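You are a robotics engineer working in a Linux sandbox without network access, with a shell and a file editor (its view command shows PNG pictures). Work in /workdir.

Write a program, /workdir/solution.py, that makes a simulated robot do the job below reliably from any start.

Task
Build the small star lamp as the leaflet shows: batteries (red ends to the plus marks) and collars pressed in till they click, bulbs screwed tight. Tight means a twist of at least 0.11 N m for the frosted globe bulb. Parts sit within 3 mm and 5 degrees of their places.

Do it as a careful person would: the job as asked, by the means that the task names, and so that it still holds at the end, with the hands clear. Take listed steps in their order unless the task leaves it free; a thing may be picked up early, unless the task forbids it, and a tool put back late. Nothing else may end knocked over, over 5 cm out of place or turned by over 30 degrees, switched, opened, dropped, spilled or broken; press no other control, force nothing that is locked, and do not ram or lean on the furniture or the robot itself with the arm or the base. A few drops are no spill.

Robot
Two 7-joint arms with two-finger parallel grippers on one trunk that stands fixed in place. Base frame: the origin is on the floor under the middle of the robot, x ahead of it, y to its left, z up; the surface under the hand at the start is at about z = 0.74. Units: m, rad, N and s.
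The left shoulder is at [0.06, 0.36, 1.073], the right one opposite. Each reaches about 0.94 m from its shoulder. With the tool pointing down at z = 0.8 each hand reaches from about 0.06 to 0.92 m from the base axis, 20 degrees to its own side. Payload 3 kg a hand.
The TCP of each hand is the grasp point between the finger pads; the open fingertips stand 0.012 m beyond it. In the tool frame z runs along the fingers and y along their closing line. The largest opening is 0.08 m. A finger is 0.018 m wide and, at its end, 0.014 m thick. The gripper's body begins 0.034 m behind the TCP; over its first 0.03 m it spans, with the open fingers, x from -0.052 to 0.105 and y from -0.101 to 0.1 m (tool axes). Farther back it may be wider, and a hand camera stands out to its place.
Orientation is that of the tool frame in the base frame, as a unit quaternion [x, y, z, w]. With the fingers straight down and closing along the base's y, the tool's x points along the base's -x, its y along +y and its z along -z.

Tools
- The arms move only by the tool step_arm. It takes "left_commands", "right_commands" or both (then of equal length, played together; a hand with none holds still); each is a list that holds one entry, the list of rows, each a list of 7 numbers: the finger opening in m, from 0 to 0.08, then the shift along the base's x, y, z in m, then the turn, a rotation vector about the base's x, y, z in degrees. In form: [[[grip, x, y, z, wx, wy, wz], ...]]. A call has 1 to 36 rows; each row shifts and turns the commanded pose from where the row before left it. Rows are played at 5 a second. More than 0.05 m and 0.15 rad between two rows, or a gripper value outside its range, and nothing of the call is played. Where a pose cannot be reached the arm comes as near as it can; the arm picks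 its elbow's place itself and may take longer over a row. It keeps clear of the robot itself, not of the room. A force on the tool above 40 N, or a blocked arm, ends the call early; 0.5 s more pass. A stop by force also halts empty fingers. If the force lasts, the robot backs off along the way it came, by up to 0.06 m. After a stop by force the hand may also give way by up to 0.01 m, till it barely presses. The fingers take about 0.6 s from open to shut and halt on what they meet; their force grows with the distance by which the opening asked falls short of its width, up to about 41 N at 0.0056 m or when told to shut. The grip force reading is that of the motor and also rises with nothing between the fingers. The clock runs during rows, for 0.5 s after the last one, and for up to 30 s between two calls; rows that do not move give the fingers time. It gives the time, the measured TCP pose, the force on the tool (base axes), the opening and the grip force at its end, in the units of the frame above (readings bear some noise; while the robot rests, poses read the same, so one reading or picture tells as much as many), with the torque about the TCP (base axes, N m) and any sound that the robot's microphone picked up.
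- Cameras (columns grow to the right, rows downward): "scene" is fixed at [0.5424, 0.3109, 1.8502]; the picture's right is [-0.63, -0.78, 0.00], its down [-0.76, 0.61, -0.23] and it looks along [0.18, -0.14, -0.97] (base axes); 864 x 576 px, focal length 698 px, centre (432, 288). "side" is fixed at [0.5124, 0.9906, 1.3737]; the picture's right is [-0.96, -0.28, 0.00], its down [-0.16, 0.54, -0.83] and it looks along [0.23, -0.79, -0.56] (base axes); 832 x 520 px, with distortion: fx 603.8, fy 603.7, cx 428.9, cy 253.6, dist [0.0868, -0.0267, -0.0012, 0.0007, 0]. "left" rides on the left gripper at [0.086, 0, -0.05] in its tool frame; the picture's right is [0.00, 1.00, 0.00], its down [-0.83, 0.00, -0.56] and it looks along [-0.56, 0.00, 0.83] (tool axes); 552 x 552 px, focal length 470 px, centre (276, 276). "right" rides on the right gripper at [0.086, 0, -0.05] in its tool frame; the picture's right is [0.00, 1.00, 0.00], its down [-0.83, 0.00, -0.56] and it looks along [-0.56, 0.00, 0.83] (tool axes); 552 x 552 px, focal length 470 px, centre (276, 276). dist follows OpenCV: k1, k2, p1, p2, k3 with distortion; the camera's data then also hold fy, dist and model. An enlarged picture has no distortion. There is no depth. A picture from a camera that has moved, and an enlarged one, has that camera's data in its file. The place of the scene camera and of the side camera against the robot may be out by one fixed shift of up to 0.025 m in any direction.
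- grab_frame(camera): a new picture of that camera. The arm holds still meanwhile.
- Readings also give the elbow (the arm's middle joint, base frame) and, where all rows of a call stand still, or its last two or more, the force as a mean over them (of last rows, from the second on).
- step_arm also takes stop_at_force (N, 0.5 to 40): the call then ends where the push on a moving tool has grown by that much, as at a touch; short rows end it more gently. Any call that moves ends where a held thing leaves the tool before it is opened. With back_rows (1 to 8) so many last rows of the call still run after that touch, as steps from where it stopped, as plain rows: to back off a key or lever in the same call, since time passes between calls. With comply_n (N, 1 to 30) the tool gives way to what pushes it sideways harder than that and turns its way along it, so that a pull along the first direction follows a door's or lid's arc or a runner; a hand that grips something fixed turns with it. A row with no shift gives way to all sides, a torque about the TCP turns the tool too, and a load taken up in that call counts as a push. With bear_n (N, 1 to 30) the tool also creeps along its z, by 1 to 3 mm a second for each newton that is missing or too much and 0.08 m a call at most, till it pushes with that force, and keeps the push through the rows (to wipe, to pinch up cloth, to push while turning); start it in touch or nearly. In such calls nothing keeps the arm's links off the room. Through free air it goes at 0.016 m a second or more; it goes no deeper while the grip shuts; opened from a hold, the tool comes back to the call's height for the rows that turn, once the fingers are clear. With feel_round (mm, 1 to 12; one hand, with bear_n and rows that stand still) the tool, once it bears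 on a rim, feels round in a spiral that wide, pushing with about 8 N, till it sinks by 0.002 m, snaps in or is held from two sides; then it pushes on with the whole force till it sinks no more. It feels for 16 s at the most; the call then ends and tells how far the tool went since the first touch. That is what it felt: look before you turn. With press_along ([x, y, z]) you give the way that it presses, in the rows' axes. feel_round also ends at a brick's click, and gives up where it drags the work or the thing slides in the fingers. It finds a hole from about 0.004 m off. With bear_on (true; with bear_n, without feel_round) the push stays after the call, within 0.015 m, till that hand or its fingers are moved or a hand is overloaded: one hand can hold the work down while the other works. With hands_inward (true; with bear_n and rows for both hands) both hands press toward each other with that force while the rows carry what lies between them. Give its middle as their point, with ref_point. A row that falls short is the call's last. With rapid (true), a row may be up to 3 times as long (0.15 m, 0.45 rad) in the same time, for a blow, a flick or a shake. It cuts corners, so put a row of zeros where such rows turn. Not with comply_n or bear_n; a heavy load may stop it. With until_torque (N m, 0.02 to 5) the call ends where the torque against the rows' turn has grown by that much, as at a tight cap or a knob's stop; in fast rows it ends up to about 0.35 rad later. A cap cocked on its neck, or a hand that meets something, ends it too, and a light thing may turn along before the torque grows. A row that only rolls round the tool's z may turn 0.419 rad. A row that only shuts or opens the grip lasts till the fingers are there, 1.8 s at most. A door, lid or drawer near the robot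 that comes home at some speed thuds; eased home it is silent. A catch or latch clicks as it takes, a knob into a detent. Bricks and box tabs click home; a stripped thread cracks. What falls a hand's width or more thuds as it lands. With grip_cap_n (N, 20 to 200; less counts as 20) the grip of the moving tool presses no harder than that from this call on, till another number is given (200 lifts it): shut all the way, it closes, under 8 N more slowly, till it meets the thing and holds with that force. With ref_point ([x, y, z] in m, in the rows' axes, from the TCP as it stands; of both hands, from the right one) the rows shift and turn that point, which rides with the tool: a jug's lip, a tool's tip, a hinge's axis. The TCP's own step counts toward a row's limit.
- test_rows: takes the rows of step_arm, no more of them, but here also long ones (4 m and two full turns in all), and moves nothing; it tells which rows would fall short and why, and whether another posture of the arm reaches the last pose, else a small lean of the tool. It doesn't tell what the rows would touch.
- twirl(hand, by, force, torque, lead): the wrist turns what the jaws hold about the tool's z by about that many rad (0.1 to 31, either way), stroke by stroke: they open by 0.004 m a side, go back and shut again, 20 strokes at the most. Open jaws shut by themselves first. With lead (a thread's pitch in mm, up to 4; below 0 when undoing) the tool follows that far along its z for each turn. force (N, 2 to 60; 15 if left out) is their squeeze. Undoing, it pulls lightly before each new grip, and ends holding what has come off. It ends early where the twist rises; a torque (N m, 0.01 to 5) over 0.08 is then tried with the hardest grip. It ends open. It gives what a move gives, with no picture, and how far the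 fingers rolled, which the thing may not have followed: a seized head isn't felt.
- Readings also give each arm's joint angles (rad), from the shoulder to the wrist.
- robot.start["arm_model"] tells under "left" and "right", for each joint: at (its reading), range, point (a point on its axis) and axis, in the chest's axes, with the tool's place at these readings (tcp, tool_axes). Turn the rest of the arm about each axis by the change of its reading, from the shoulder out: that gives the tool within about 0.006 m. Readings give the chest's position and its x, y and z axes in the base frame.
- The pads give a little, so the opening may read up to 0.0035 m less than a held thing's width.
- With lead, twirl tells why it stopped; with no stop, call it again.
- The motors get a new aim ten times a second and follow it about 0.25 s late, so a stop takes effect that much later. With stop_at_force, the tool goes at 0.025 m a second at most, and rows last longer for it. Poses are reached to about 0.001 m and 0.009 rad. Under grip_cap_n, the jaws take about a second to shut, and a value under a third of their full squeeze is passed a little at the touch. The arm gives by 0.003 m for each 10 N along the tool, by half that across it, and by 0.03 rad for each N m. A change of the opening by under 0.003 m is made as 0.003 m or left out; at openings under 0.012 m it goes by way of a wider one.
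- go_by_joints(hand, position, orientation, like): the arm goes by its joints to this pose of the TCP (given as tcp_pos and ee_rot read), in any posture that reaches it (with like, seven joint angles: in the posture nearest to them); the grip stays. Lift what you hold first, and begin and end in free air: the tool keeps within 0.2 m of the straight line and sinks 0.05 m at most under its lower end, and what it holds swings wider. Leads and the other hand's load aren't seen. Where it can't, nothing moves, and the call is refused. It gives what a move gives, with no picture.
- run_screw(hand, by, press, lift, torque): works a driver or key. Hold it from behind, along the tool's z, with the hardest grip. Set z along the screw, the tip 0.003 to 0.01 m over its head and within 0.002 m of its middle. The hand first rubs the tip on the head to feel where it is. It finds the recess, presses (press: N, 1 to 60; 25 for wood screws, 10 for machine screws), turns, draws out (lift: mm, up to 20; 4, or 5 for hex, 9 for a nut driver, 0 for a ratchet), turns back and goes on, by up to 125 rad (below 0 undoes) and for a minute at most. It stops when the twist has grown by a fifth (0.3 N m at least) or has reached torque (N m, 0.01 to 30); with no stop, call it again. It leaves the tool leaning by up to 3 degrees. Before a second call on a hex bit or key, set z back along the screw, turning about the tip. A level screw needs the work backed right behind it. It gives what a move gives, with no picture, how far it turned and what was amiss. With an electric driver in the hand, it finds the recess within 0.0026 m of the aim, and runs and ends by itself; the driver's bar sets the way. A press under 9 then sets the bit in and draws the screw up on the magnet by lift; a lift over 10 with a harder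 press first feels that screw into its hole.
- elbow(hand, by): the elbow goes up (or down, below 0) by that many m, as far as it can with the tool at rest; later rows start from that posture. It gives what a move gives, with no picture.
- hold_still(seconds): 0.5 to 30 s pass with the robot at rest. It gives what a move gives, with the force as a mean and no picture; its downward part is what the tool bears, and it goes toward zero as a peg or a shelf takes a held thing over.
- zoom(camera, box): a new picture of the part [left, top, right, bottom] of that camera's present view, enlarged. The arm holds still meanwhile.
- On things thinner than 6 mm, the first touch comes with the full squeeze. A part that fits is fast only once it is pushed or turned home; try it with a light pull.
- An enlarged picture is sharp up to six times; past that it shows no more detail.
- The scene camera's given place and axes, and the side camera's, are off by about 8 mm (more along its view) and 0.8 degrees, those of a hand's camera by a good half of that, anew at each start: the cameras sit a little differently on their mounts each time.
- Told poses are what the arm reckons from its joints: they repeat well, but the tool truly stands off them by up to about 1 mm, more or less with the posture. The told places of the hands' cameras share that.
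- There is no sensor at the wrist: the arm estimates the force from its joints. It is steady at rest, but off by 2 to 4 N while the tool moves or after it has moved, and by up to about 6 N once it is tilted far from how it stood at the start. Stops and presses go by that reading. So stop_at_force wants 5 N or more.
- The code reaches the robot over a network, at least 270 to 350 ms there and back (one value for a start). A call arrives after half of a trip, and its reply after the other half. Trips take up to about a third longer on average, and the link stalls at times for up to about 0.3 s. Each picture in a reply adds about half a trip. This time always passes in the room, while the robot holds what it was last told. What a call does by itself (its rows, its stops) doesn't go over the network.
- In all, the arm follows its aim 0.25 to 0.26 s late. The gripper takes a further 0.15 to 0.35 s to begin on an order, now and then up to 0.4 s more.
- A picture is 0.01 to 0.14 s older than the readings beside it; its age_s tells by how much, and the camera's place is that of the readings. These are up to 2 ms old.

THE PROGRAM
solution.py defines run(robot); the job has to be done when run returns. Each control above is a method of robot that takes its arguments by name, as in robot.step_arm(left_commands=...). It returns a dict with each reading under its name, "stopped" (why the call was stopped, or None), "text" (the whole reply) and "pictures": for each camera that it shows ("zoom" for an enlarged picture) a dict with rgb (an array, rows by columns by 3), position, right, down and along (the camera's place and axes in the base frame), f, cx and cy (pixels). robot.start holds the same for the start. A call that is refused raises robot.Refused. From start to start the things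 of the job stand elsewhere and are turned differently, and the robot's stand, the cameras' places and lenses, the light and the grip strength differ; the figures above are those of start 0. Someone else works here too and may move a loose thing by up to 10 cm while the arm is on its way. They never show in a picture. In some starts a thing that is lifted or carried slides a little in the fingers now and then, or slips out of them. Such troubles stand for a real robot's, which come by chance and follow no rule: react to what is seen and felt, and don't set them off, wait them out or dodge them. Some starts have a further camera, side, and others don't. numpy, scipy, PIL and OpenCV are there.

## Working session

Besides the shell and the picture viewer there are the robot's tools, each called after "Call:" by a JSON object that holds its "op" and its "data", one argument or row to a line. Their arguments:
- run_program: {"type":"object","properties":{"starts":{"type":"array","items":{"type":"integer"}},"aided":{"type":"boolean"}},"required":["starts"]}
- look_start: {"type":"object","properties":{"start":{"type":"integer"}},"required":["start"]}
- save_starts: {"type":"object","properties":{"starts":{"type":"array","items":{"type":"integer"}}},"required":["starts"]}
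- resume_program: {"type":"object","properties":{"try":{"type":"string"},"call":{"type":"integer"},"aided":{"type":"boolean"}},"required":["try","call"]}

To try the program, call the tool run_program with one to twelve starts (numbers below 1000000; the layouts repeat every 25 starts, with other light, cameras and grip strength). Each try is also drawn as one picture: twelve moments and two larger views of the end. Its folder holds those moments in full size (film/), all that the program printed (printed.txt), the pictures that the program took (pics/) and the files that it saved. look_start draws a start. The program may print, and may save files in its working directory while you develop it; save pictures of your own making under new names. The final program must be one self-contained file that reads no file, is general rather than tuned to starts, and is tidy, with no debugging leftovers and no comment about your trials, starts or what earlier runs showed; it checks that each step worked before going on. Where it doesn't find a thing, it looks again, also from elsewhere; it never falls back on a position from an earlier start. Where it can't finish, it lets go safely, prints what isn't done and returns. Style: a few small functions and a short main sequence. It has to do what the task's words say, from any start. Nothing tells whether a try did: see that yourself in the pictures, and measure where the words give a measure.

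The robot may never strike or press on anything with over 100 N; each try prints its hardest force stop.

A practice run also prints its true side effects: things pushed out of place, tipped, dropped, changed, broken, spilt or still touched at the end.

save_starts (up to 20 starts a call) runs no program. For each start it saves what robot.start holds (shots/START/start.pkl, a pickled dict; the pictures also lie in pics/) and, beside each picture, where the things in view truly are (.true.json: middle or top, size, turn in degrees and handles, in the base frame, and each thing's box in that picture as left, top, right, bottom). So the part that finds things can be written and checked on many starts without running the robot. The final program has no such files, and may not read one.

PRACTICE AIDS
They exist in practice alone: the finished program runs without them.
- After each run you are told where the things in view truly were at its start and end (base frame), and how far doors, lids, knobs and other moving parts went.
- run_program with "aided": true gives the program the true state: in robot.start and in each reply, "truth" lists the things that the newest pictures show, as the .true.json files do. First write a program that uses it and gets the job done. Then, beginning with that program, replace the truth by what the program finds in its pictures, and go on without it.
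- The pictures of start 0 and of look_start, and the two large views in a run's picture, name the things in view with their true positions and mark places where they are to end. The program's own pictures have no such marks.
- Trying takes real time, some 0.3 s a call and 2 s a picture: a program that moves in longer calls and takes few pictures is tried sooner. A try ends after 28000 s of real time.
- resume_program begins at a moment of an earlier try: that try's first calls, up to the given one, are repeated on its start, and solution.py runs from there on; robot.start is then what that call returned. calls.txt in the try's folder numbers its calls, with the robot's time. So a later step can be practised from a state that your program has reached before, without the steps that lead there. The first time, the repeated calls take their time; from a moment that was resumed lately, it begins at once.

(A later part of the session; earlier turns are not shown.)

```bash
cd /workdir; ls; ls src runs | head -100; cat src/build.sh; wc -l src/*.py
```

```text
dev
pics
runs
shots
solution.py
src
src_v1
src_v2
src_v3
src_v4
start0
view
runs:
003_start0
004_start0
005_start0
006_start0
007_start0
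008_start0
009_start0
010_start0
011_start0
012_start0
013_start0
014_start0
015_start0
016_start0
017_start0
018_start0
019_start0
020_start0
021_start0
022_start0
023_start1
023_start2
023_start3
024_start3
025_start10
025_start11
025_start12
025_start13
025_start14
025_start15
025_start4
025_start5
025_start6
025_start7
025_start8
025_start9
026_start25
026_start26
026_start27
026_start28
026_start32
026_start41
026_start42
026_start43
026_start44
026_start45
026_start46
026_start47
027_start48
027_start49
027_start50
027_start51
027_start52
027_start53
027_start54
027_start55
027_start56
027_start61
027_start64
027_start71
028_start48
029_start48
030_start48
031_start48
032_start0
032_start10
032_start12
032_start2
032_start3
032_start5
032_start7
032_start8
033_start100
033_start101
033_start102
033_start103
033_start104
033_start105
033_start106
033_start107
033_start108
033_start109
033_start110
033_start111
034_start0
034_start1
034_start10
034_start12
034_start2
034_start3
034_start4
034_start5
034_start6
034_start8

src:
a_vision.py
b_hand.py
build.sh
#!/bin/bash
# build.sh [dev [extra]] 
cd /workdir/src
if [ "$1" = dev ]; then cat a_vision.py b_hand.py c_job.py z_hook.py > ../solution.py; [ -n "$2" ] && echo "$2" >> ../solution.py; else cat a_vision.py b_hand.py c_job.py > ../solution.py; fi
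cd ..; python3 -m pyflakes solution.py 2>/dev/null; python3 -c "import solution"; wc -l solution.py
  378 src/a_vision.py
  169 src/b_hand.py
  727 src/c_job.py
  111 src/z_hook.py
 1385 total
```

```bash
cd /workdir; cat src/a_vision.py
```

```text
"""Builds the small star lamp: batteries, face, collars and bulbs, in the leaflet's order."""
from collections import namedtuple
from copy import copy
from dataclasses import dataclass

import cv2
import numpy as np
from scipy.ndimage import map_coordinates
from scipy.optimize import least_squares
from scipy.spatial.transform import Rotation

MM = 0.001
DEG = np.pi / 180
TABLE = 0.74
UP = np.array([0.0, 0.0, 1.0])
FIFTHS = np.arange(5) * 72 * DEG


# ---------------------------------------------------------------- poses, as 4 x 4 matrices

def frame(position=(0, 0, 0), turn=(0, 0, 0)):
    pose = np.eye(4)
    pose[:3, :3] = Rotation.from_rotvec(turn).as_matrix()
    pose[:3, 3] = position
    return pose


def apply(pose, points):
    return np.asarray(points) @ pose[:3, :3].T + pose[:3, 3]


def shifted(pose, shift):
    return frame(shift) @ pose


def yaw_of(pose):
    return np.arctan2(pose[1, 0], pose[0, 0])


def turn_of(matrix):
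    return Rotation.from_matrix(matrix[:3, :3]).as_rotvec()


def weighed(pose, length, angle):
    """How far the pose is from none, in these units."""
    return np.r_[pose[:3, 3] / length, turn_of(pose) / angle]


def level(angles):
    """Horizontal unit vectors at these angles."""
    return np.stack([np.cos(angles), np.sin(angles), np.zeros_like(angles)], -1)


def apart(a, b):
    """Horizontal distance between two points."""
    return np.hypot(a[0] - b[0], a[1] - b[1])


def wrapped(angle, period=2 * np.pi):
    return (angle + period / 2) % period - period / 2


# ---------------------------------------------------------------- pictures

class View:
    """A hand camera's picture, white-balanced, with the camera's corrected pose."""

    def __init__(self, picture, mount, gains):
        axes = np.array([picture[key] for key in ("right", "down", "along")]).T
        self.told = frame(picture["position"], turn_of(axes))
        self.camera = self.told @ mount
        self.focal, self.centre = picture["f"], np.array([picture["cx"], picture["cy"]]) - 0.5
        r, g, b = cv2.split(cv2.GaussianBlur(np.float32(picture["rgb"] * gains), (0, 0), 0.8) + 4)
        self.red, self.yellow, self.light = np.log(r / g), np.log(g / b), g / 128
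        self.brassy = (g - b) / np.maximum(g - 34, 25) + 0.6 * np.clip((g - 200) / 50, 0, 1)
        self.shades = (self.red, self.yellow, self.brassy, b / 128, (r - b) / 128)
        self.clear = np.ones(g.shape, bool)

    def project(self, points, camera=None):
        camera = self.camera if camera is None else camera
        seen = (points - camera[:3, 3]) @ camera[:3, :3]
        return seen[..., :2] / np.maximum(seen[..., 2:], MM) * self.focal + self.centre

    def hide_below(self, points):
        """Rules out the picture's rows from these points down, where the fingers and their load are."""
        self.clear[max(0, int(np.min(self.project(points)[..., 1])) - 6):] = False

    def hide(self, kind, pose):
        """Rules out what the held part covers."""
        if kind is FACE:
            self.clear &= cv2.dilate(np.uint8(is_copper(self)), np.ones((7, 7))) == 0
        else:
            self.hide_below(apply(pose, [[-25 * MM, 0, -7 * MM] if kind is BATTERY else [-17 * MM, 0, -9 * MM],
                                         [0, 0, -40 * MM * (kind is BULB)]]))

    def whole(self):
        view = copy(self)
        view.clear = np.ones_like(self.clear)
        return view

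    def without(self, centres, radius):
        """The view less what balls of that radius cover."""
        view, clear = copy(self), np.uint8(self.clear)
        for centre in centres:
            rim = self.project(centre + radius * BALL)
            cv2.fillConvexPoly(clear, cv2.convexHull(np.int32(np.clip(rim, -5000, 5000))), 0)
        view.clear = clear > 0
        return view

    def sample(self, image, pixels):
        return map_coordinates(np.float32(image), [pixels[..., 1], pixels[..., 0]], order=1)

    def plan(self, mask, height):
        """The mask laid on the table's grid at that height: 1 in it, -1 off it, 0 where unseen."""
        pixels = np.float32(self.project(GRID + height * UP))
        return cv2.remap(np.float32((2.0 * mask - 1) * self.clear), pixels, None, cv2.INTER_LINEAR)


def white_balance(picture):
    """Channel gains that give the wooden table its usual colour."""
    view = View(picture, np.eye(4), np.ones(3))
    wood = (abs(view.red - 0.23) < 0.17) & (abs(view.yellow - 0.5) < 0.17)
    return np.exp([0.23 - np.median(view.red[wood]), 0, np.median(view.yellow[wood]) - 0.5])


BALL = np.vstack([np.cos(rise) * level(np.arange(0, 360, 20) * DEG) + np.sin(rise) * UP for rise in np.arange(-80, 90, 20) * DEG])
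CELL = 2.5 * MM
GRID = np.stack(np.meshgrid(np.arange(0.45, 1.0, CELL), np.arange(-0.5, 0.75, CELL), [0.0], indexing="ij"), -1)[:, :, 0]


def is_brass(view):
    rims = cv2.morphologyEx(np.uint8(view.brassy > np.maximum(0.68, view.red + 0.38)), cv2.MORPH_OPEN, np.ones((2, 2)))
    outlines = cv2.findContours(rims, cv2.RETR_EXTERNAL, cv2.CHAIN_APPROX_SIMPLE)[0]
    return cv2.drawContours(rims, [cv2.convexHull(outline) for outline in outlines], -1, 1, -1) > 0


def is_bare(view):
    return (abs(view.yellow - 0.5) < 0.09) & (view.red < 0.35)


def is_copper(view):
    return view.red > 0.4


def is_lamp(view):
    return is_copper(view) | (view.yellow < 0.27)


def is_white(view):
    return (abs(view.yellow) < 0.25) & (view.light > 0.7)


def is_blue(view):
    return (view.yellow < -0.15) & (view.red < -0.1)


def is_red(view):
    return (view.red > 0.55) & (view.yellow < 0.3)


# ---------------------------------------------------------------- shapes
# A shape gives the edges seen from an eye, one row for each sample: point, outward direction,
# tangent, and the blend of View.shades that drops on crossing the edge outward.

REDDER, YELLOWER, BRASSIER, WHITER, COOLER = np.diag([1.0, 1.0, 1.0, 1.0, -1.0])

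SOCKET_SPREAD, SOCKET_TOP = 74.2 * MM, 45 * MM
SOCKETS = SOCKET_SPREAD * level(FIFTHS)
SLOTS = np.array([[14.5, 0, 16], [-14.5, 0, 16]]) * MM
PLUS_MARKS = np.array([[14.5, -36.2, 6], [-14.5, -36.2, 6]]) * MM
PAN_STAR, PAN_WALL = (142 * MM, 70 * MM), 35 * MM
FACE_STAR, FACE_SEAT = (133 * MM, 65.7 * MM), 27 * MM
GLOBE, CELL_RADIUS = 17.5 * MM, 7.1 * MM


def edges(points, outward, tangents, blend):
    return np.hstack([points, outward, tangents, np.tile(blend, (len(points), 1))])


def moved(rows, pose):
    turn = pose[:3, :3].T
    return np.hstack([apply(pose, rows[:, :3]), rows[:, 3:6] @ turn, rows[:, 6:9] @ turn, rows[:, 9:]])


def circle(radius, height, blend, count=36):
    outward = level(np.arange(count) * 2 * np.pi / count)
    return edges(radius * outward + height * UP, outward, np.cross(UP, outward), blend)


def star_corners(tip, notch):
    return level(np.arange(10) * 36 * DEG) * np.tile([tip, notch], 5)[:, None]


def star(size, blend, count=16):
    corners = star_corners(*size)
    sides = np.roll(corners, -1, 0) - corners
    points = (corners[:, None] + np.linspace(0.08, 0.92, count)[:, None] * sides[:, None]).reshape(-1, 3)
    tangents = np.repeat(sides / np.linalg.norm(sides[0]), count, 0)
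    return edges(points, np.cross(tangents, UP), tangents, blend)


def facing(rows, eye):
    return ((eye - rows[:, :3]) * rows[:, 3:6]).sum(1) > 0


def prism(outline, bottom, top, eye):
    """The outline's silhouette when drawn up from bottom to top and seen from above."""
    rows = outline.copy()
    rows[:, 2] = np.where(facing(outline, eye), bottom, top)
    return rows


def flanks(radius, heights, eye, blend):
    """The two straight sides of an upright cylinder."""
    spread = np.arccos(min(1.0, radius / np.hypot(*eye[:2])))
    outward = np.repeat(level(np.arctan2(eye[1], eye[0]) + np.array([-spread, spread])), len(heights), 0)
    return edges(radius * outward + np.tile(heights, 2)[:, None] * UP, outward, np.tile(UP, (len(outward), 1)), blend)


def socket_shape(eye):
    return np.vstack([circle(10.65 * MM, 44.7 * MM, WHITER), circle(7.27 * MM, 44.6 * MM, -WHITER)])


def lamp_shape(eye):
    return np.vstack([prism(star(PAN_STAR, COOLER), 0.6 * MM, PAN_WALL, eye)]
                     + [moved(socket_shape(eye - place), frame(place)) for place in SOCKETS])


def hole(radius, blend, count):
    rows = circle(radius, 0, blend, count)
    rows[:, 3:6] *= -1
    return rows


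def face_shape(eye):
    holes = [moved(hole(11.7 * MM, REDDER, 24), frame(place)) for place in SOCKETS]
    return prism(np.vstack([star(FACE_STAR, REDDER, 32)] + holes), 0, 3 * MM, eye)


def collar_shape(eye):
    bottom, top = -7 * MM, 5.8 * MM
    bore = prism(hole(11 * MM, BRASSIER, 40), bottom, top, eye)
    other_end = bore[:, :2] + (eye[:2] - bore[:, :2]) * (bottom + top - 2 * bore[:, 2:3]) / (eye[2] - bore[:, 2:3])
    return np.vstack([prism(circle(15.4 * MM, 0, BRASSIER, 60), bottom, top, eye), bore[np.hypot(*other_end.T) < 10.5 * MM]])


def globe_shape(eye):
    distance = np.linalg.norm(eye)
    axis = np.cross(UP, eye)
    toward = frame(turn=axis / np.linalg.norm(axis) * np.arccos(eye[2] / distance))
    ring = circle(GLOBE * np.sqrt(1 - (GLOBE / distance) ** 2), GLOBE ** 2 / distance, 0.5 * WHITER - YELLOWER, 72)
    return moved(ring, toward)


def battery_shape(eye):
    """The battery lies along x, its red end ahead."""
    laid = frame(turn=(0, -90 * DEG, 0))
    eye = apply(laid.T, eye)
    end, seam = circle(CELL_RADIUS, 24.5 * MM, COOLER), circle(CELL_RADIUS, -11.4 * MM, COOLER)
    end, seam = end[facing(end, eye) != (eye[2] > 25 * MM)], seam[facing(seam, eye)]
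    seam[:, 3:6] = -UP
    return moved(np.vstack([end, seam, flanks(CELL_RADIUS, np.linspace(-8, 22, 16) * MM, eye, COOLER),
                            flanks(CELL_RADIUS, np.linspace(-22, -13, 5) * MM, eye, REDDER)]), laid)


def box(left, right, half):
    return np.array([[left, -half], [right, -half], [right, half], [left, half]]) * MM


@dataclass(eq=False)
class Kind:
    """How a kind of thing is told: its edges, and its coloured patches as they show between two heights."""
    name: str
    shape: object
    rests: tuple
    heights: tuple
    patches: list
    yaws: object = (0,)


STAR_YAWS = np.arange(0, 72, 4) * DEG
LAMP = Kind("pan", lamp_shape, (0,), (0, PAN_WALL), [(is_lamp, star_corners(*PAN_STAR))], STAR_YAWS)
FACE = Kind("face", face_shape, (0,), (0, 3 * MM), [(is_copper, star_corners(*FACE_STAR))], STAR_YAWS)
COLLAR = Kind("collar", collar_shape, (7 * MM,), (-7 * MM, 7 * MM), [(is_brass, circle(15.5 * MM, 0, WHITER))])
BULB = Kind("bulb", globe_shape, (43.8 * MM,), (-4 * MM, 4 * MM), [(is_white, circle(GLOBE, 0, WHITER))])
BATTERY = Kind("battery", battery_shape, (13 * MM, CELL_RADIUS), (-2 * MM, 2 * MM),
               [(is_blue, box(-25, 11, 7)), (is_red, box(11, 25, 7))], np.arange(0, 360, 12) * DEG)


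# ---------------------------------------------------------------- finding and measuring things

def stencil(outline, yaw):
    """A filter that answers 1 to a patch of this outline: a band inside it less a band outside."""
    size = 2 * int(np.linalg.norm(outline[:, :2], axis=1).max() / CELL) + 13
    corners = outline[:, :2] @ frame(turn=yaw * UP)[:2, :2].T / CELL + size / 2
    fine = cv2.fillPoly(np.zeros((4 * size,) * 2, np.float32), [np.int32(4 * corners[:, ::-1])], 1)
    patch = cv2.resize(fine, (size, size), interpolation=cv2.INTER_AREA)
    bands = cv2.GaussianBlur(patch, (0, 0), 1.2) - cv2.GaussianBlur(patch, (0, 0), 2.5)
    return bands / (bands * (2 * patch - 1)).sum()


def matches(views, kind, height):
    """How well the kind's patches fit the views at each place of the grid at that height, for each of its yaws."""
    plans = [np.mean([np.minimum(*[view.plan(mask(view), height + z) for z in kind.heights]) for view in views], 0)
             for mask, _ in kind.patches]
    fits = [[cv2.filter2D(plan, -1, stencil(outline, yaw), borderType=cv2.BORDER_CONSTANT) for yaw in kind.yaws]
            for plan, (_, outline) in zip(plans, kind.patches)]
    return np.prod(np.maximum(fits, 0), 0) ** (1 / len(fits))


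def spot(views, ways, least):
    """Kind and rough pose of the things that the views show lying in one of these ways (kind, height), best first."""
    options = [(kind, frame((TABLE + height) * UP, yaw * UP)) for kind, height in ways for yaw in kind.yaws]
    scores = np.concatenate([matches(views, kind, TABLE + height) for kind, height in ways])
    best, found = scores.max(0), []
    while best.max() > least and len(found) < 12:
        cell = np.unravel_index(best.argmax(), best.shape)
        kind, pose = options[scores[:, cell[0], cell[1]].argmax()]
        found.append((kind, shifted(pose, GRID[cell])))
        best[np.linalg.norm(GRID - GRID[cell], axis=2) < 0.02] = 0
    return found


def trace(view, shape, pose, reach):
    """Looks for each visible edge sample up to reach pixels to either side of where it is expected."""
    rows = shape(apply(np.linalg.inv(pose), view.camera[:3, 3]))
    pixels, outward, ahead = [view.project(apply(pose, rows[:, :3] + 1e-4 * way))
                              for way in (0, rows[:, 3:6], rows[:, 6:9])]
    normals = (ahead - pixels)[:, ::-1] * [1, -1]
    normals *= (np.sign((normals * (outward - pixels)).sum(1)) / (np.linalg.norm(normals, axis=1) + 1e-9))[:, None]
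    offsets = np.arange(-reach - 1, reach + 1.1, 0.5)
    line = pixels[:, None] + offsets[:, None] * normals[:, None]
    visible = view.sample(view.clear, line[:, [len(offsets) // 2 - 5, len(offsets) // 2 + 5]]).min(1) > 0.99
    rows, line, pixels, normals = rows[visible], line[visible], pixels[visible], normals[visible]
    profile = sum(view.sample(shade, line) * rows[:, [9 + k]] for k, shade in enumerate(view.shades))
    drop = (profile[:, :-2] - profile[:, 2:]) * (view.sample(view.clear, line) > 0.99)[:, 2:]
    peak = 1 + (drop * (1 - 0.5 * (offsets[1:-1] / reach) ** 2))[:, 1:-1].argmax(1)
    before, top, after = [drop[np.arange(len(drop)), peak + k] for k in (-1, 0, 1)]
    offset = offsets[peak + 1] + 0.25 * np.clip((before - after) / np.minimum(before - 2 * top + after, -1e-6), -2, 2)
    weights = np.clip((top - 0.015) / 0.03, 0, 1)
    return rows[:, :3], pixels + offset[:, None] * normals, normals * weights[:, None]


def misses(view, traced, pose, camera=None):
    points, found, normals = traced
    return ((view.project(apply(pose, points), camera) - found) * normals).sum(1)


def refine(view, shape, pose, give, doubt=7 * MM):
    """Fits the pose to edges up to doubt away; give is the play in its six freedoms (mm, degrees).

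    Returns the pose and the share of the visible edges that bear it out."""
    scale = np.array(give) * np.repeat([MM, DEG], 3)
    step = np.zeros(6)

    def stepped(step):
        return pose @ frame(*np.split(step * scale, 2))

    def costs(step, traced, tolerance):
        errors = misses(view, traced, stepped(step))
        return np.r_[np.sign(errors) * tolerance * np.sqrt(np.log1p((errors / tolerance) ** 2)), step]

    widest = max(6, doubt * view.focal / np.linalg.norm(pose[:3, 3] - view.camera[:3, 3]))
    for reach in np.geomspace(widest, 2, 5).round():
        traced = trace(view, shape, stepped(step), reach)
        if len(traced[0]) < 15:
            return pose, 0.0
        step = least_squares(costs, step, args=(traced, reach / 3), max_nfev=12).x
    sharp = np.linalg.norm(traced[2], axis=1) > 0.5
    return stepped(step), np.mean(sharp & (abs(misses(view, traced, stepped(step))) < 1.2))


def measure(view, kind, guess):
    """Fits the pose of a thing that lies level, at whichever of its resting heights suits the view best."""
    give = (10, 10, 5 * (kind in (LAMP, FACE)), 0, 0, 8 * (len(kind.yaws) > 1))
    ray = guess[:3, 3] - view.camera[:3, 3]
    fits = [refine(view, kind.shape, shifted(guess, ray / ray[2] * (rest - kind.rests[0])), give) for rest in kind.rests]
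    return max(fits, key=lambda fit: fit[1] - 0.1 * (fit is not fits[0]))
```

```bash
cd /workdir; cat src/b_hand.py; cat src/z_hook.py
```

```text
# ---------------------------------------------------------------- the hands

class Setback(Exception):
    """A step did not work out and may be tried again."""


DOWN = frame(turn=(0, np.pi, 0))
CAMERA = frame((0.086, 0, -0.05), (0, -34.2 * DEG, 0)) @ frame(turn=90 * DEG * UP)
SIGHT = apply(CAMERA, [0, -0.12, 1]) - CAMERA[:3, 3]
ARM_LENGTH = 0.697


def stance(position, heading, lean):
    """A tool pose: pointing down, turned to the heading, then tipped by the rotation vector lean."""
    return frame(position, lean) @ frame(turn=heading * UP) @ DOWN


def backed(pose, distance):
    return pose @ frame(-distance * UP)


class Hand:
    """One arm. Its pose is where it was last measured, its aim where it has been told to be."""

    def __init__(self, robot, side):
        self.robot, self.side = robot, side
        self.sign = 1 if side == "left" else -1
        self.shoulder = np.array([0.06, 0.36 * self.sign, 1.073])
        self.heading = (-45 if side == "left" else 180) * DEG
        self.gains, self.mount = white_balance(robot.start["pictures"][side]), np.eye(4)
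        self.grip, self.clicks, self.load, self.bias = 0.08, 0, None, np.zeros(3)
        self.read(robot.start)
        self.aim = self.pose

    def read(self, reply):
        turn = Rotation.from_quat(reply[self.side + "_ee_rot"]).as_rotvec()
        self.pose = frame(reply[self.side + "_tcp_pos"] + self.bias, turn)
        self.opening = reply[self.side + "_opening"]
        self.torque = reply[self.side + "_torque"][2]
        self.clicks += "snap" in (reply.get("heard") or "")

    def look(self):
        """Takes a picture, and brings the hand's readings into line with its camera's place."""
        view = View(self.robot.grab_frame(camera=self.side)["pictures"][self.side], self.mount, self.gains)
        self.aim = view.told @ np.linalg.inv(CAMERA)
        self.bias = self.bias + (self.aim - self.pose)[:3, 3]
        self.pose = self.aim
        view.hide_below(apply(self.pose, [0.011, 0, 0.014]))
        return view

    def play(self, rows, **options):
        """Plays rows of shift and turn (rad) at the present grip; tells whether they were stopped."""
        for first in range(0, len(rows), 36):
            batch = [[self.grip, *map(float, row[:3]), *map(float, np.degrees(row[3:]))] for row in rows[first:first + 36]]
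            try:
                reply = self.robot.step_arm(**{self.side + "_commands": [batch]}, **options)
            except self.robot.Refused as refusal:
                raise Setback(f"the {self.side} hand refused a move: {refusal}") from refusal
            self.read(reply)
            if self.load and self.opening < HOLDS[self.load.kind].width - 4 * MM:
                self.aim = self.pose
                raise Setback(f"the {self.load.kind.name} slipped out of the fingers")
            if reply["stopped"]:
                self.aim = self.pose
                return True
        for row in rows:
            self.aim = frame(self.aim[:3, 3] + row[:3], turn_of(frame(turn=row[3:]) @ self.aim))
        return False

    def jaws(self, opening):
        self.grip = opening
        self.play([np.zeros(6)])

    def bearing(self, point):
        return np.arctan2(point[1] - self.shoulder[1], point[0] - self.shoulder[0])

    def parts_of(self, pose):
        """Position, heading and lean of a pose, the heading taken within the wrist's range."""
        axis = np.cross(-UP, pose[:3, 2])
        lean = axis / np.sinc(np.arccos(np.clip(-pose[2, 2], -1, 1)) / np.pi)
        middle = self.bearing(pose[:3, 3]) - self.sign * 45 * DEG
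        return np.r_[pose[:3, 3], middle + wrapped(yaw_of(frame(turn=-lean) @ pose @ DOWN) - middle), lean]

    def move(self, *targets, pace=0.04, **options):
        """Goes through the poses in straight lines, pace metres a row at most."""
        path = [self.aim]
        for target in targets:
            start, change = self.parts_of(path[-1]), self.parts_of(target) - self.parts_of(path[-1])
            turning = np.linalg.norm(change[4:]) * 1.2 + abs(change[3])
            count = int(max(np.linalg.norm(change[:3]) / pace, turning / 0.14)) + 1
            path += [stance(at[:3], at[3], at[4:]) for at in start + np.outer(np.arange(1, count + 1) / count, change)]
        return self.play([np.r_[b[:3, 3] - a[:3, 3], turn_of(b[:3, :3] @ a[:3, :3].T)]
                          for a, b in zip(path, path[1:])], **options)

    def reach(self, *targets):
        """Moves through free air, and makes sure that the hand has arrived."""
        for _ in range(3):
            if self.move(*targets):
                raise Setback(f"the {self.side} hand was stopped on its way")
            targets = targets[-1:]
            if abs(weighed(np.linalg.inv(self.pose) @ targets[0], 3 * MM, DEG)).max() < 1:
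                return
            self.aim = self.pose
        raise Setback(f"the {self.side} hand can't reach {targets[0][:3, 3].round(3)}")

    def route(self, target, height=TABLE + 0.115):
        """The way to the pose over a height that clears the work."""
        return [shifted(pose, (height - pose[2, 3]) * UP) for pose in (self.aim, target) if pose[2, 3] < height] + [target]

    def travel(self, *goal):
        self.reach(*self.route(*goal))

    def feel(self, *targets, force=12):
        """Goes slowly through the poses till it meets that force; tells whether it did."""
        return self.move(*targets, pace=4 * MM, stop_at_force=force)

    def feel_round(self):
        """Bears on a rim with what it holds, and circles till that sinks in."""
        self.play([np.zeros(6)] * 3, bear_n=8, feel_round=4, press_along=[0, 0, -1])
        self.aim = self.pose

    def press(self, force, depth=0.035):
        """Presses down, drawing in a little, since the arm gives way outward under load."""
        way = -UP - 0.2 * level(self.bearing(self.aim[:3, 3]))
        return self.feel(shifted(self.aim, depth * way), force=force)

    def rise(self, height):
        self.move(shifted(self.pose, height * UP), pace=0.02)

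    def can_reach(self, pose):
        arm = apply(pose, -0.207 * UP) - self.shoulder
        across = arm - (arm @ pose[:3, 2]) * pose[:3, 2]
        return np.linalg.norm(arm - 0.088 * across / np.linalg.norm(across)) < ARM_LENGTH

    def can_turn_to(self, heading):
        return abs(wrapped(heading + self.sign * 45 * DEG)) < 150 * DEG

    def aimed(self, position, heading, pitch=0.0):
        """The pose at that heading from the arm's bearing; a pitch tips the fingers to the camera's side."""
        return frame(position, (self.bearing(position) + heading) * UP) @ DOWN @ frame(turn=(0, pitch, 0))

    def leaning(self, position, heading, lean):
        """The pose at that heading from the arm's bearing, leaning away from the shoulder."""
        bearing = self.bearing(position)
        return stance(position, bearing + heading, -lean * level(bearing + 90 * DEG))

    def reaching(self, position, heading, least_lean=0, offset=(0, 0, 0)):
        """The pose that leans no more than it must to be within reach, shifted by the offset in its own axes."""
        for lean in np.arange(least_lean, 41, 2) * DEG:
            pose = self.leaning(position, heading, lean) @ frame(offset)
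            if self.can_reach(pose):
                break
        return pose

    def look_at(self, point, distance, heading=None, least_lean=0):
        """Aims the camera at the point from that far off and takes a picture."""
        heading = self.heading if heading is None else heading
        pose = self.reaching(point, heading, 20 if heading == 180 * DEG else least_lean, -distance * SIGHT - CAMERA[:3, 3])
        if self.move(*self.route(pose)):
            raise Setback(f"the {self.side} hand was stopped on its way")
        return self.look()

    def park(self):
        place = np.array([0.52, 0.47 if self.side == "left" else -0.3, TABLE + 0.25])
        if np.linalg.norm(self.pose[:3, 3] - place) > 0.02:
            heading = self.parts_of(self.pose)[3] - self.bearing(self.pose[:3, 3])
            self.move(*self.route(self.leaning(place, heading, 0)))


# ================= development hooks (not in the final program) =================
import sys, pickle as _pk, time as _time, traceback as _tb
_S = dict(t=0.0, n=0, truth=None, calls=0, w0=_time.time())
def _f(T): return f"{(T[:3,3]*1000).round(1).tolist()} {np.degrees(turn_of(T)).round(1).tolist()}".replace(', ',' ')
def _log(*a):
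    with open('log.txt', 'a') as f: print(f"[{_S['t']:6.1f} c{_S['calls']}]", *a, file=f)
def _why(t): return '' if not t else 'STOP' if 'as much as was asked' in t else t.split('): ',1)[-1][:110]
class _Robot:
    def __init__(s, r): s._r = r; s.start = r.start; s.Refused = r.Refused
    def __getattr__(s, name):
        def call(**k):
            if name == 'step_arm' and _S.get('armed'):
                key = [a for a in k if 'commands' in a][0]; rows = k[key][0]
                if len(rows) > 5:
                    at = int(len(rows) * _S['rng'].uniform(*_S.get('span', (0.2, 0.9)))); _log('  DROP at row', at, 'of', len(rows))
                    rows = [r if i < at else [_S['armed']] + r[1:] for i, r in enumerate(rows[:at + 3])] + [[_S['armed']] + [0.0] * 6] * 4 + [[0.0] * 7] * 6
                    k[key] = [rows[-36:]]; _S['armed'] = None; s._r.step_arm(**k); k[key] = [[[0.0] * 7]]; _S['calls'] += 1
            r = getattr(s._r, name)(**k); _S['t'] = r.get('time_s', _S['t']); _S['calls'] += 1; _S['last'] = r
            if r.get('truth'): _S['truth'] = r['truth']
            sd = 'left' if 'left_commands' in k else 'right'
            short = [l for l in r['text'].split('\n') if 'short' in l or 'reach' in l]
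            if name == 'step_arm' and (r['stopped'] or r.get('heard') or short or k.get('stop_at_force', 18) != 18 or 'feel_round' in k):
                _log('    ', sd[0], [b for a, b in k.items() if 'commands' not in a], r[sd+'_tcp_pos'], 'f', r[sd+'_ft_force'], 'tq', r[sd+'_torque'][2], 'op', r[sd+'_opening'], _why(r['stopped']), r.get('heard') or '', [x[:120] for x in short] or '')
            return r
        return call
def _near(point, word):
    T = [t for t in (_S['truth'] or []) if word in t['name']]
    if not T: return ''
    t = min(T, key=lambda t: np.linalg.norm(np.array(t['centre']) - point)); return f"truth {t['centre']} yaw {t['yaw']} tilt {t.get('tilt')}"
_W = dict(pan='pan', face='face', collar='collar', bulb='globe', battery='blue b')
_look = Hand.look
def _look2(s):
    v = _look(s); _S['n'] += 1; v.n = _S['n']; p = dict(_S['last']['pictures'][s.side])
    p.update(mount=s.mount, gains=s.gains, pose=s.pose, opening=s.opening, truth=_S['last'].get('truth'), lamp=getattr(_S.get('job'), 'lamp', None), call=_S['calls'], bias=s.bias, load=s.load and (s.load.kind.name, s.load.held))
    p['rgb'] = cv2.imencode('.png', p['rgb'])[1]; _pk.dump(p, open(f"v{v.n:03d}.pkl", 'wb')); return v
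Hand.look = _look2
_refine = refine
def refine(*a, **k):
    _S['fit'] = _refine(*a, **k); return _S['fit']
def _wrap(name, after, owner=None):
    f = getattr(owner, name) if owner else globals()[name]
    def g(*a, **k):
        r = f(*a, **k); after(r, *a, **k); return r
    g.__name__ = name
    setattr(owner, name, g) if owner else globals().__setitem__(name, g)
_wrap('sight', lambda r, job, v, kind: (r or hasattr(v,'n')) and _log(f"  v{getattr(v,'n',0)} sight", kind.name, [(p[:3,3]*1000).round(1).tolist() for p in r]), Job)
_wrap('track_lamp', lambda r, job, v, *a: _log(f"  v{v.n} lamp", _f(_S['fit'][0]), 'q %.2f' % _S['fit'][1]), Job)
_ls = least_squares
def least_squares(*a, **k):
    r = _ls(*a, **k)
    if len(r.x) == 9: _log('  calib res', r.fun.round(1).reshape(-1, 6).tolist())
    return r
_wrap('calibrate', lambda r, job, h: _log('  mount', h.side, _f(h.mount), 'lamp', _f(job.lamp), _near(job.lamp[:3,3], 'pan')))
_wrap('look_closely', lambda r, job, h, kind, *g: _log(f"  v{r[0].n} close", _f(r[1]), 'q %.2f' % _S['fit'][1], _near(r[1][:3,3], _W[kind.name])))
def _rel(h):
    kind, held, _ = h.load; T = [t for t in (_S['truth'] or []) if _W[kind.name] in t['name']]
    if not T: return ''
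    p = h.pose @ held; t = min(T, key=lambda t: np.linalg.norm(np.array(t['centre']) - p[:3,3]))
    return f"true-est {(apply(np.linalg.inv(p), t['centre'])*1000).round(1).tolist()} yaw {wrapped(t['yaw']*DEG - yaw_of(p))/DEG:.0f} tilt {t.get('tilt')}"
_wrap('grasp', lambda r, h, kind, part, g: _log(f"  v{_S['n']} grasp held", _f(h.load.held), 'bias', (h.bias*1000).round(1), 'op', h.opening, _rel(h)))
def _arm(r, h, kind, *a):
    if _S.get('drops', {}).get(kind.name, 0) > 0 and sys._getframe(2).f_code.co_name != 'carry_off':
        _S.setdefault('rng', np.random.default_rng(int(abs(h.pose[:3, 3].sum()) * 1e7)))
        _S['drops'][kind.name] -= 1; _S['armed'] = HOLDS[kind].width + 0.012
_wrap('grasp', _arm)
_wrap('settle_bulb', lambda r, job, h, seat: _log('  settled off', _f(np.linalg.inv(job.lamp @ seat) @ h.pose @ h.load.held)))
_ch = check_hold
def check_hold(h, v):
    old = h.load.held; _ch(h, v)
    _log(f"  v{v.n} hold change", _f(np.linalg.inv(h.pose @ old) @ _S['fit'][0]), 'op', h.opening, 'q %.2f' % _S['fit'][1], 'TAKEN' * (old is not h.load.held), _rel(h))
_wrap('set_down', lambda r, job, h, seat: _log('  set down off', _f(np.linalg.inv(job.lamp @ seat) @ h.pose @ h.load.held)))
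_wrap('bulb_height', lambda r, job, v, i: _log(f"  v{v.n} bulb {i} height", r and round(r*1000, 2), 'off', ((_S['fit'][0][:3,3]-job.socket(i))*1000).round(1), 'q %.2f' % _S['fit'][1], _near(job.socket(i, 0.06), 'globe')))
_wrap('seen_seated', lambda r, job, h, kind, seat: _log('  seated', r, _f(np.linalg.inv(job.lamp @ seat) @ _S['fit'][0]), 'q %.2f' % _S['fit'][1]))
_wrap('twist', lambda r, h, angle, *a, **k: _log('    twist %.0f tq %.2f' % (angle/DEG, h.torque)))
_wrap('lamp_dragged', lambda r, job, b: _log('    dragged', r, '%.1f' % (wrapped(yaw_of(_S['fit'][0]) - yaw_of(b[0]))/DEG), 'q %.2f' % _S['fit'][1]))
def _strays(r, job, h, kind, point):
    _log(f"  v{_S['n']} stray", r and ('edge' if r[0] is RING_ON_EDGE else r[0].name, _f(r[1]), _near(r[1][:3,3], _W[kind.name])))
_wrap('find_stray', _strays)
_wrap('best_grip', lambda r, job, h, way, part: _log('  grip', _f(np.linalg.inv(part) @ r[0])[:20], 'turn %.0f w %.0f lean %.0f' % (r[1]/DEG, r[2]/MM, np.arccos(-r[0][2,2])/DEG), 'clear %.1f' % (clearance(obstacles(job), r[0], r[2]).min()/MM)))
_wrap('bare_spot', lambda r, h, near, room: _log(f"  v{_S['n']} bare", r.round(3)))
_wrap('carry_off', lambda r, h, kind, *a, **k: (_S.get('peek') and h.look(), _log(f"  v{_S['n']} laid", _f(r), _near(r[:3,3], _W[kind.name]))))
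_sb = Setback.__init__
def _sb2(s, *a):
    _sb(s, *a); _S['fails'] = _S.get('fails', 0) + 1; _log('!!!! setback', *a)
    if _S['fails'] > _S.get('maxfail', 99): raise RuntimeError('dev: too many setbacks')
Setback.__init__ = _sb2
_attempt = attempt
def attempt(job, step, *a, **kw):
    _S['job'] = job; _log('==', step.__name__, [x for x in a if isinstance(x, (int, np.integer))], 'wall %.0f' % (_time.time()-_S['w0']))
    _S['k'] = _S.get('k', 0) + 1
    if _S.get('resume') and _S['k'] <= _S['resume']['k']: return
    if _S.get('stop') in (step.__name__, _S['k']): raise Setback('dev stop')
    r = _attempt(job, step, *a, **kw)
    plain = lambda o: {a: {k.name: v for k, v in b.items()} if a == 'spare' else b for a, b in vars(o).items() if a not in ('robot', 'left', 'right')}
    _pk.dump(dict(k=_S['k'], calls=_S['calls'], n=_S['n'], job=plain(job), left=plain(job.left), right=plain(job.right)), open(f"state{_S['calls']:04d}.pkl", 'wb'))
    return r
_init = Job.__init__
def _init2(s, robot):
    st = _S.get('resume')
    if not st: return _init(s, robot)
    _S['calls'], _S['n'] = st['calls'], st['n']; s.fitted = []; s.bulbs = {}; s.faced = st['k'] >= 5; vars(s).update(st['job']); s.spare = {k: s.spare[k.name] for k in HOLDS if k.name in s.spare}
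    for side in ('left', 'right'):
        h = Hand.__new__(Hand); h.load = None; h.bias = np.zeros(3); vars(h).update(st[side]); h.aim = st[side].get('aim', h.pose); h.robot = robot; setattr(s, side, h)
Job.__init__ = _init2
_run = run
def run(robot):
    try: _run(_Robot(robot))
    except Exception: print(_tb.format_exc())
    _log('end wall %.0f' % (_time.time()-_S['w0']))
```

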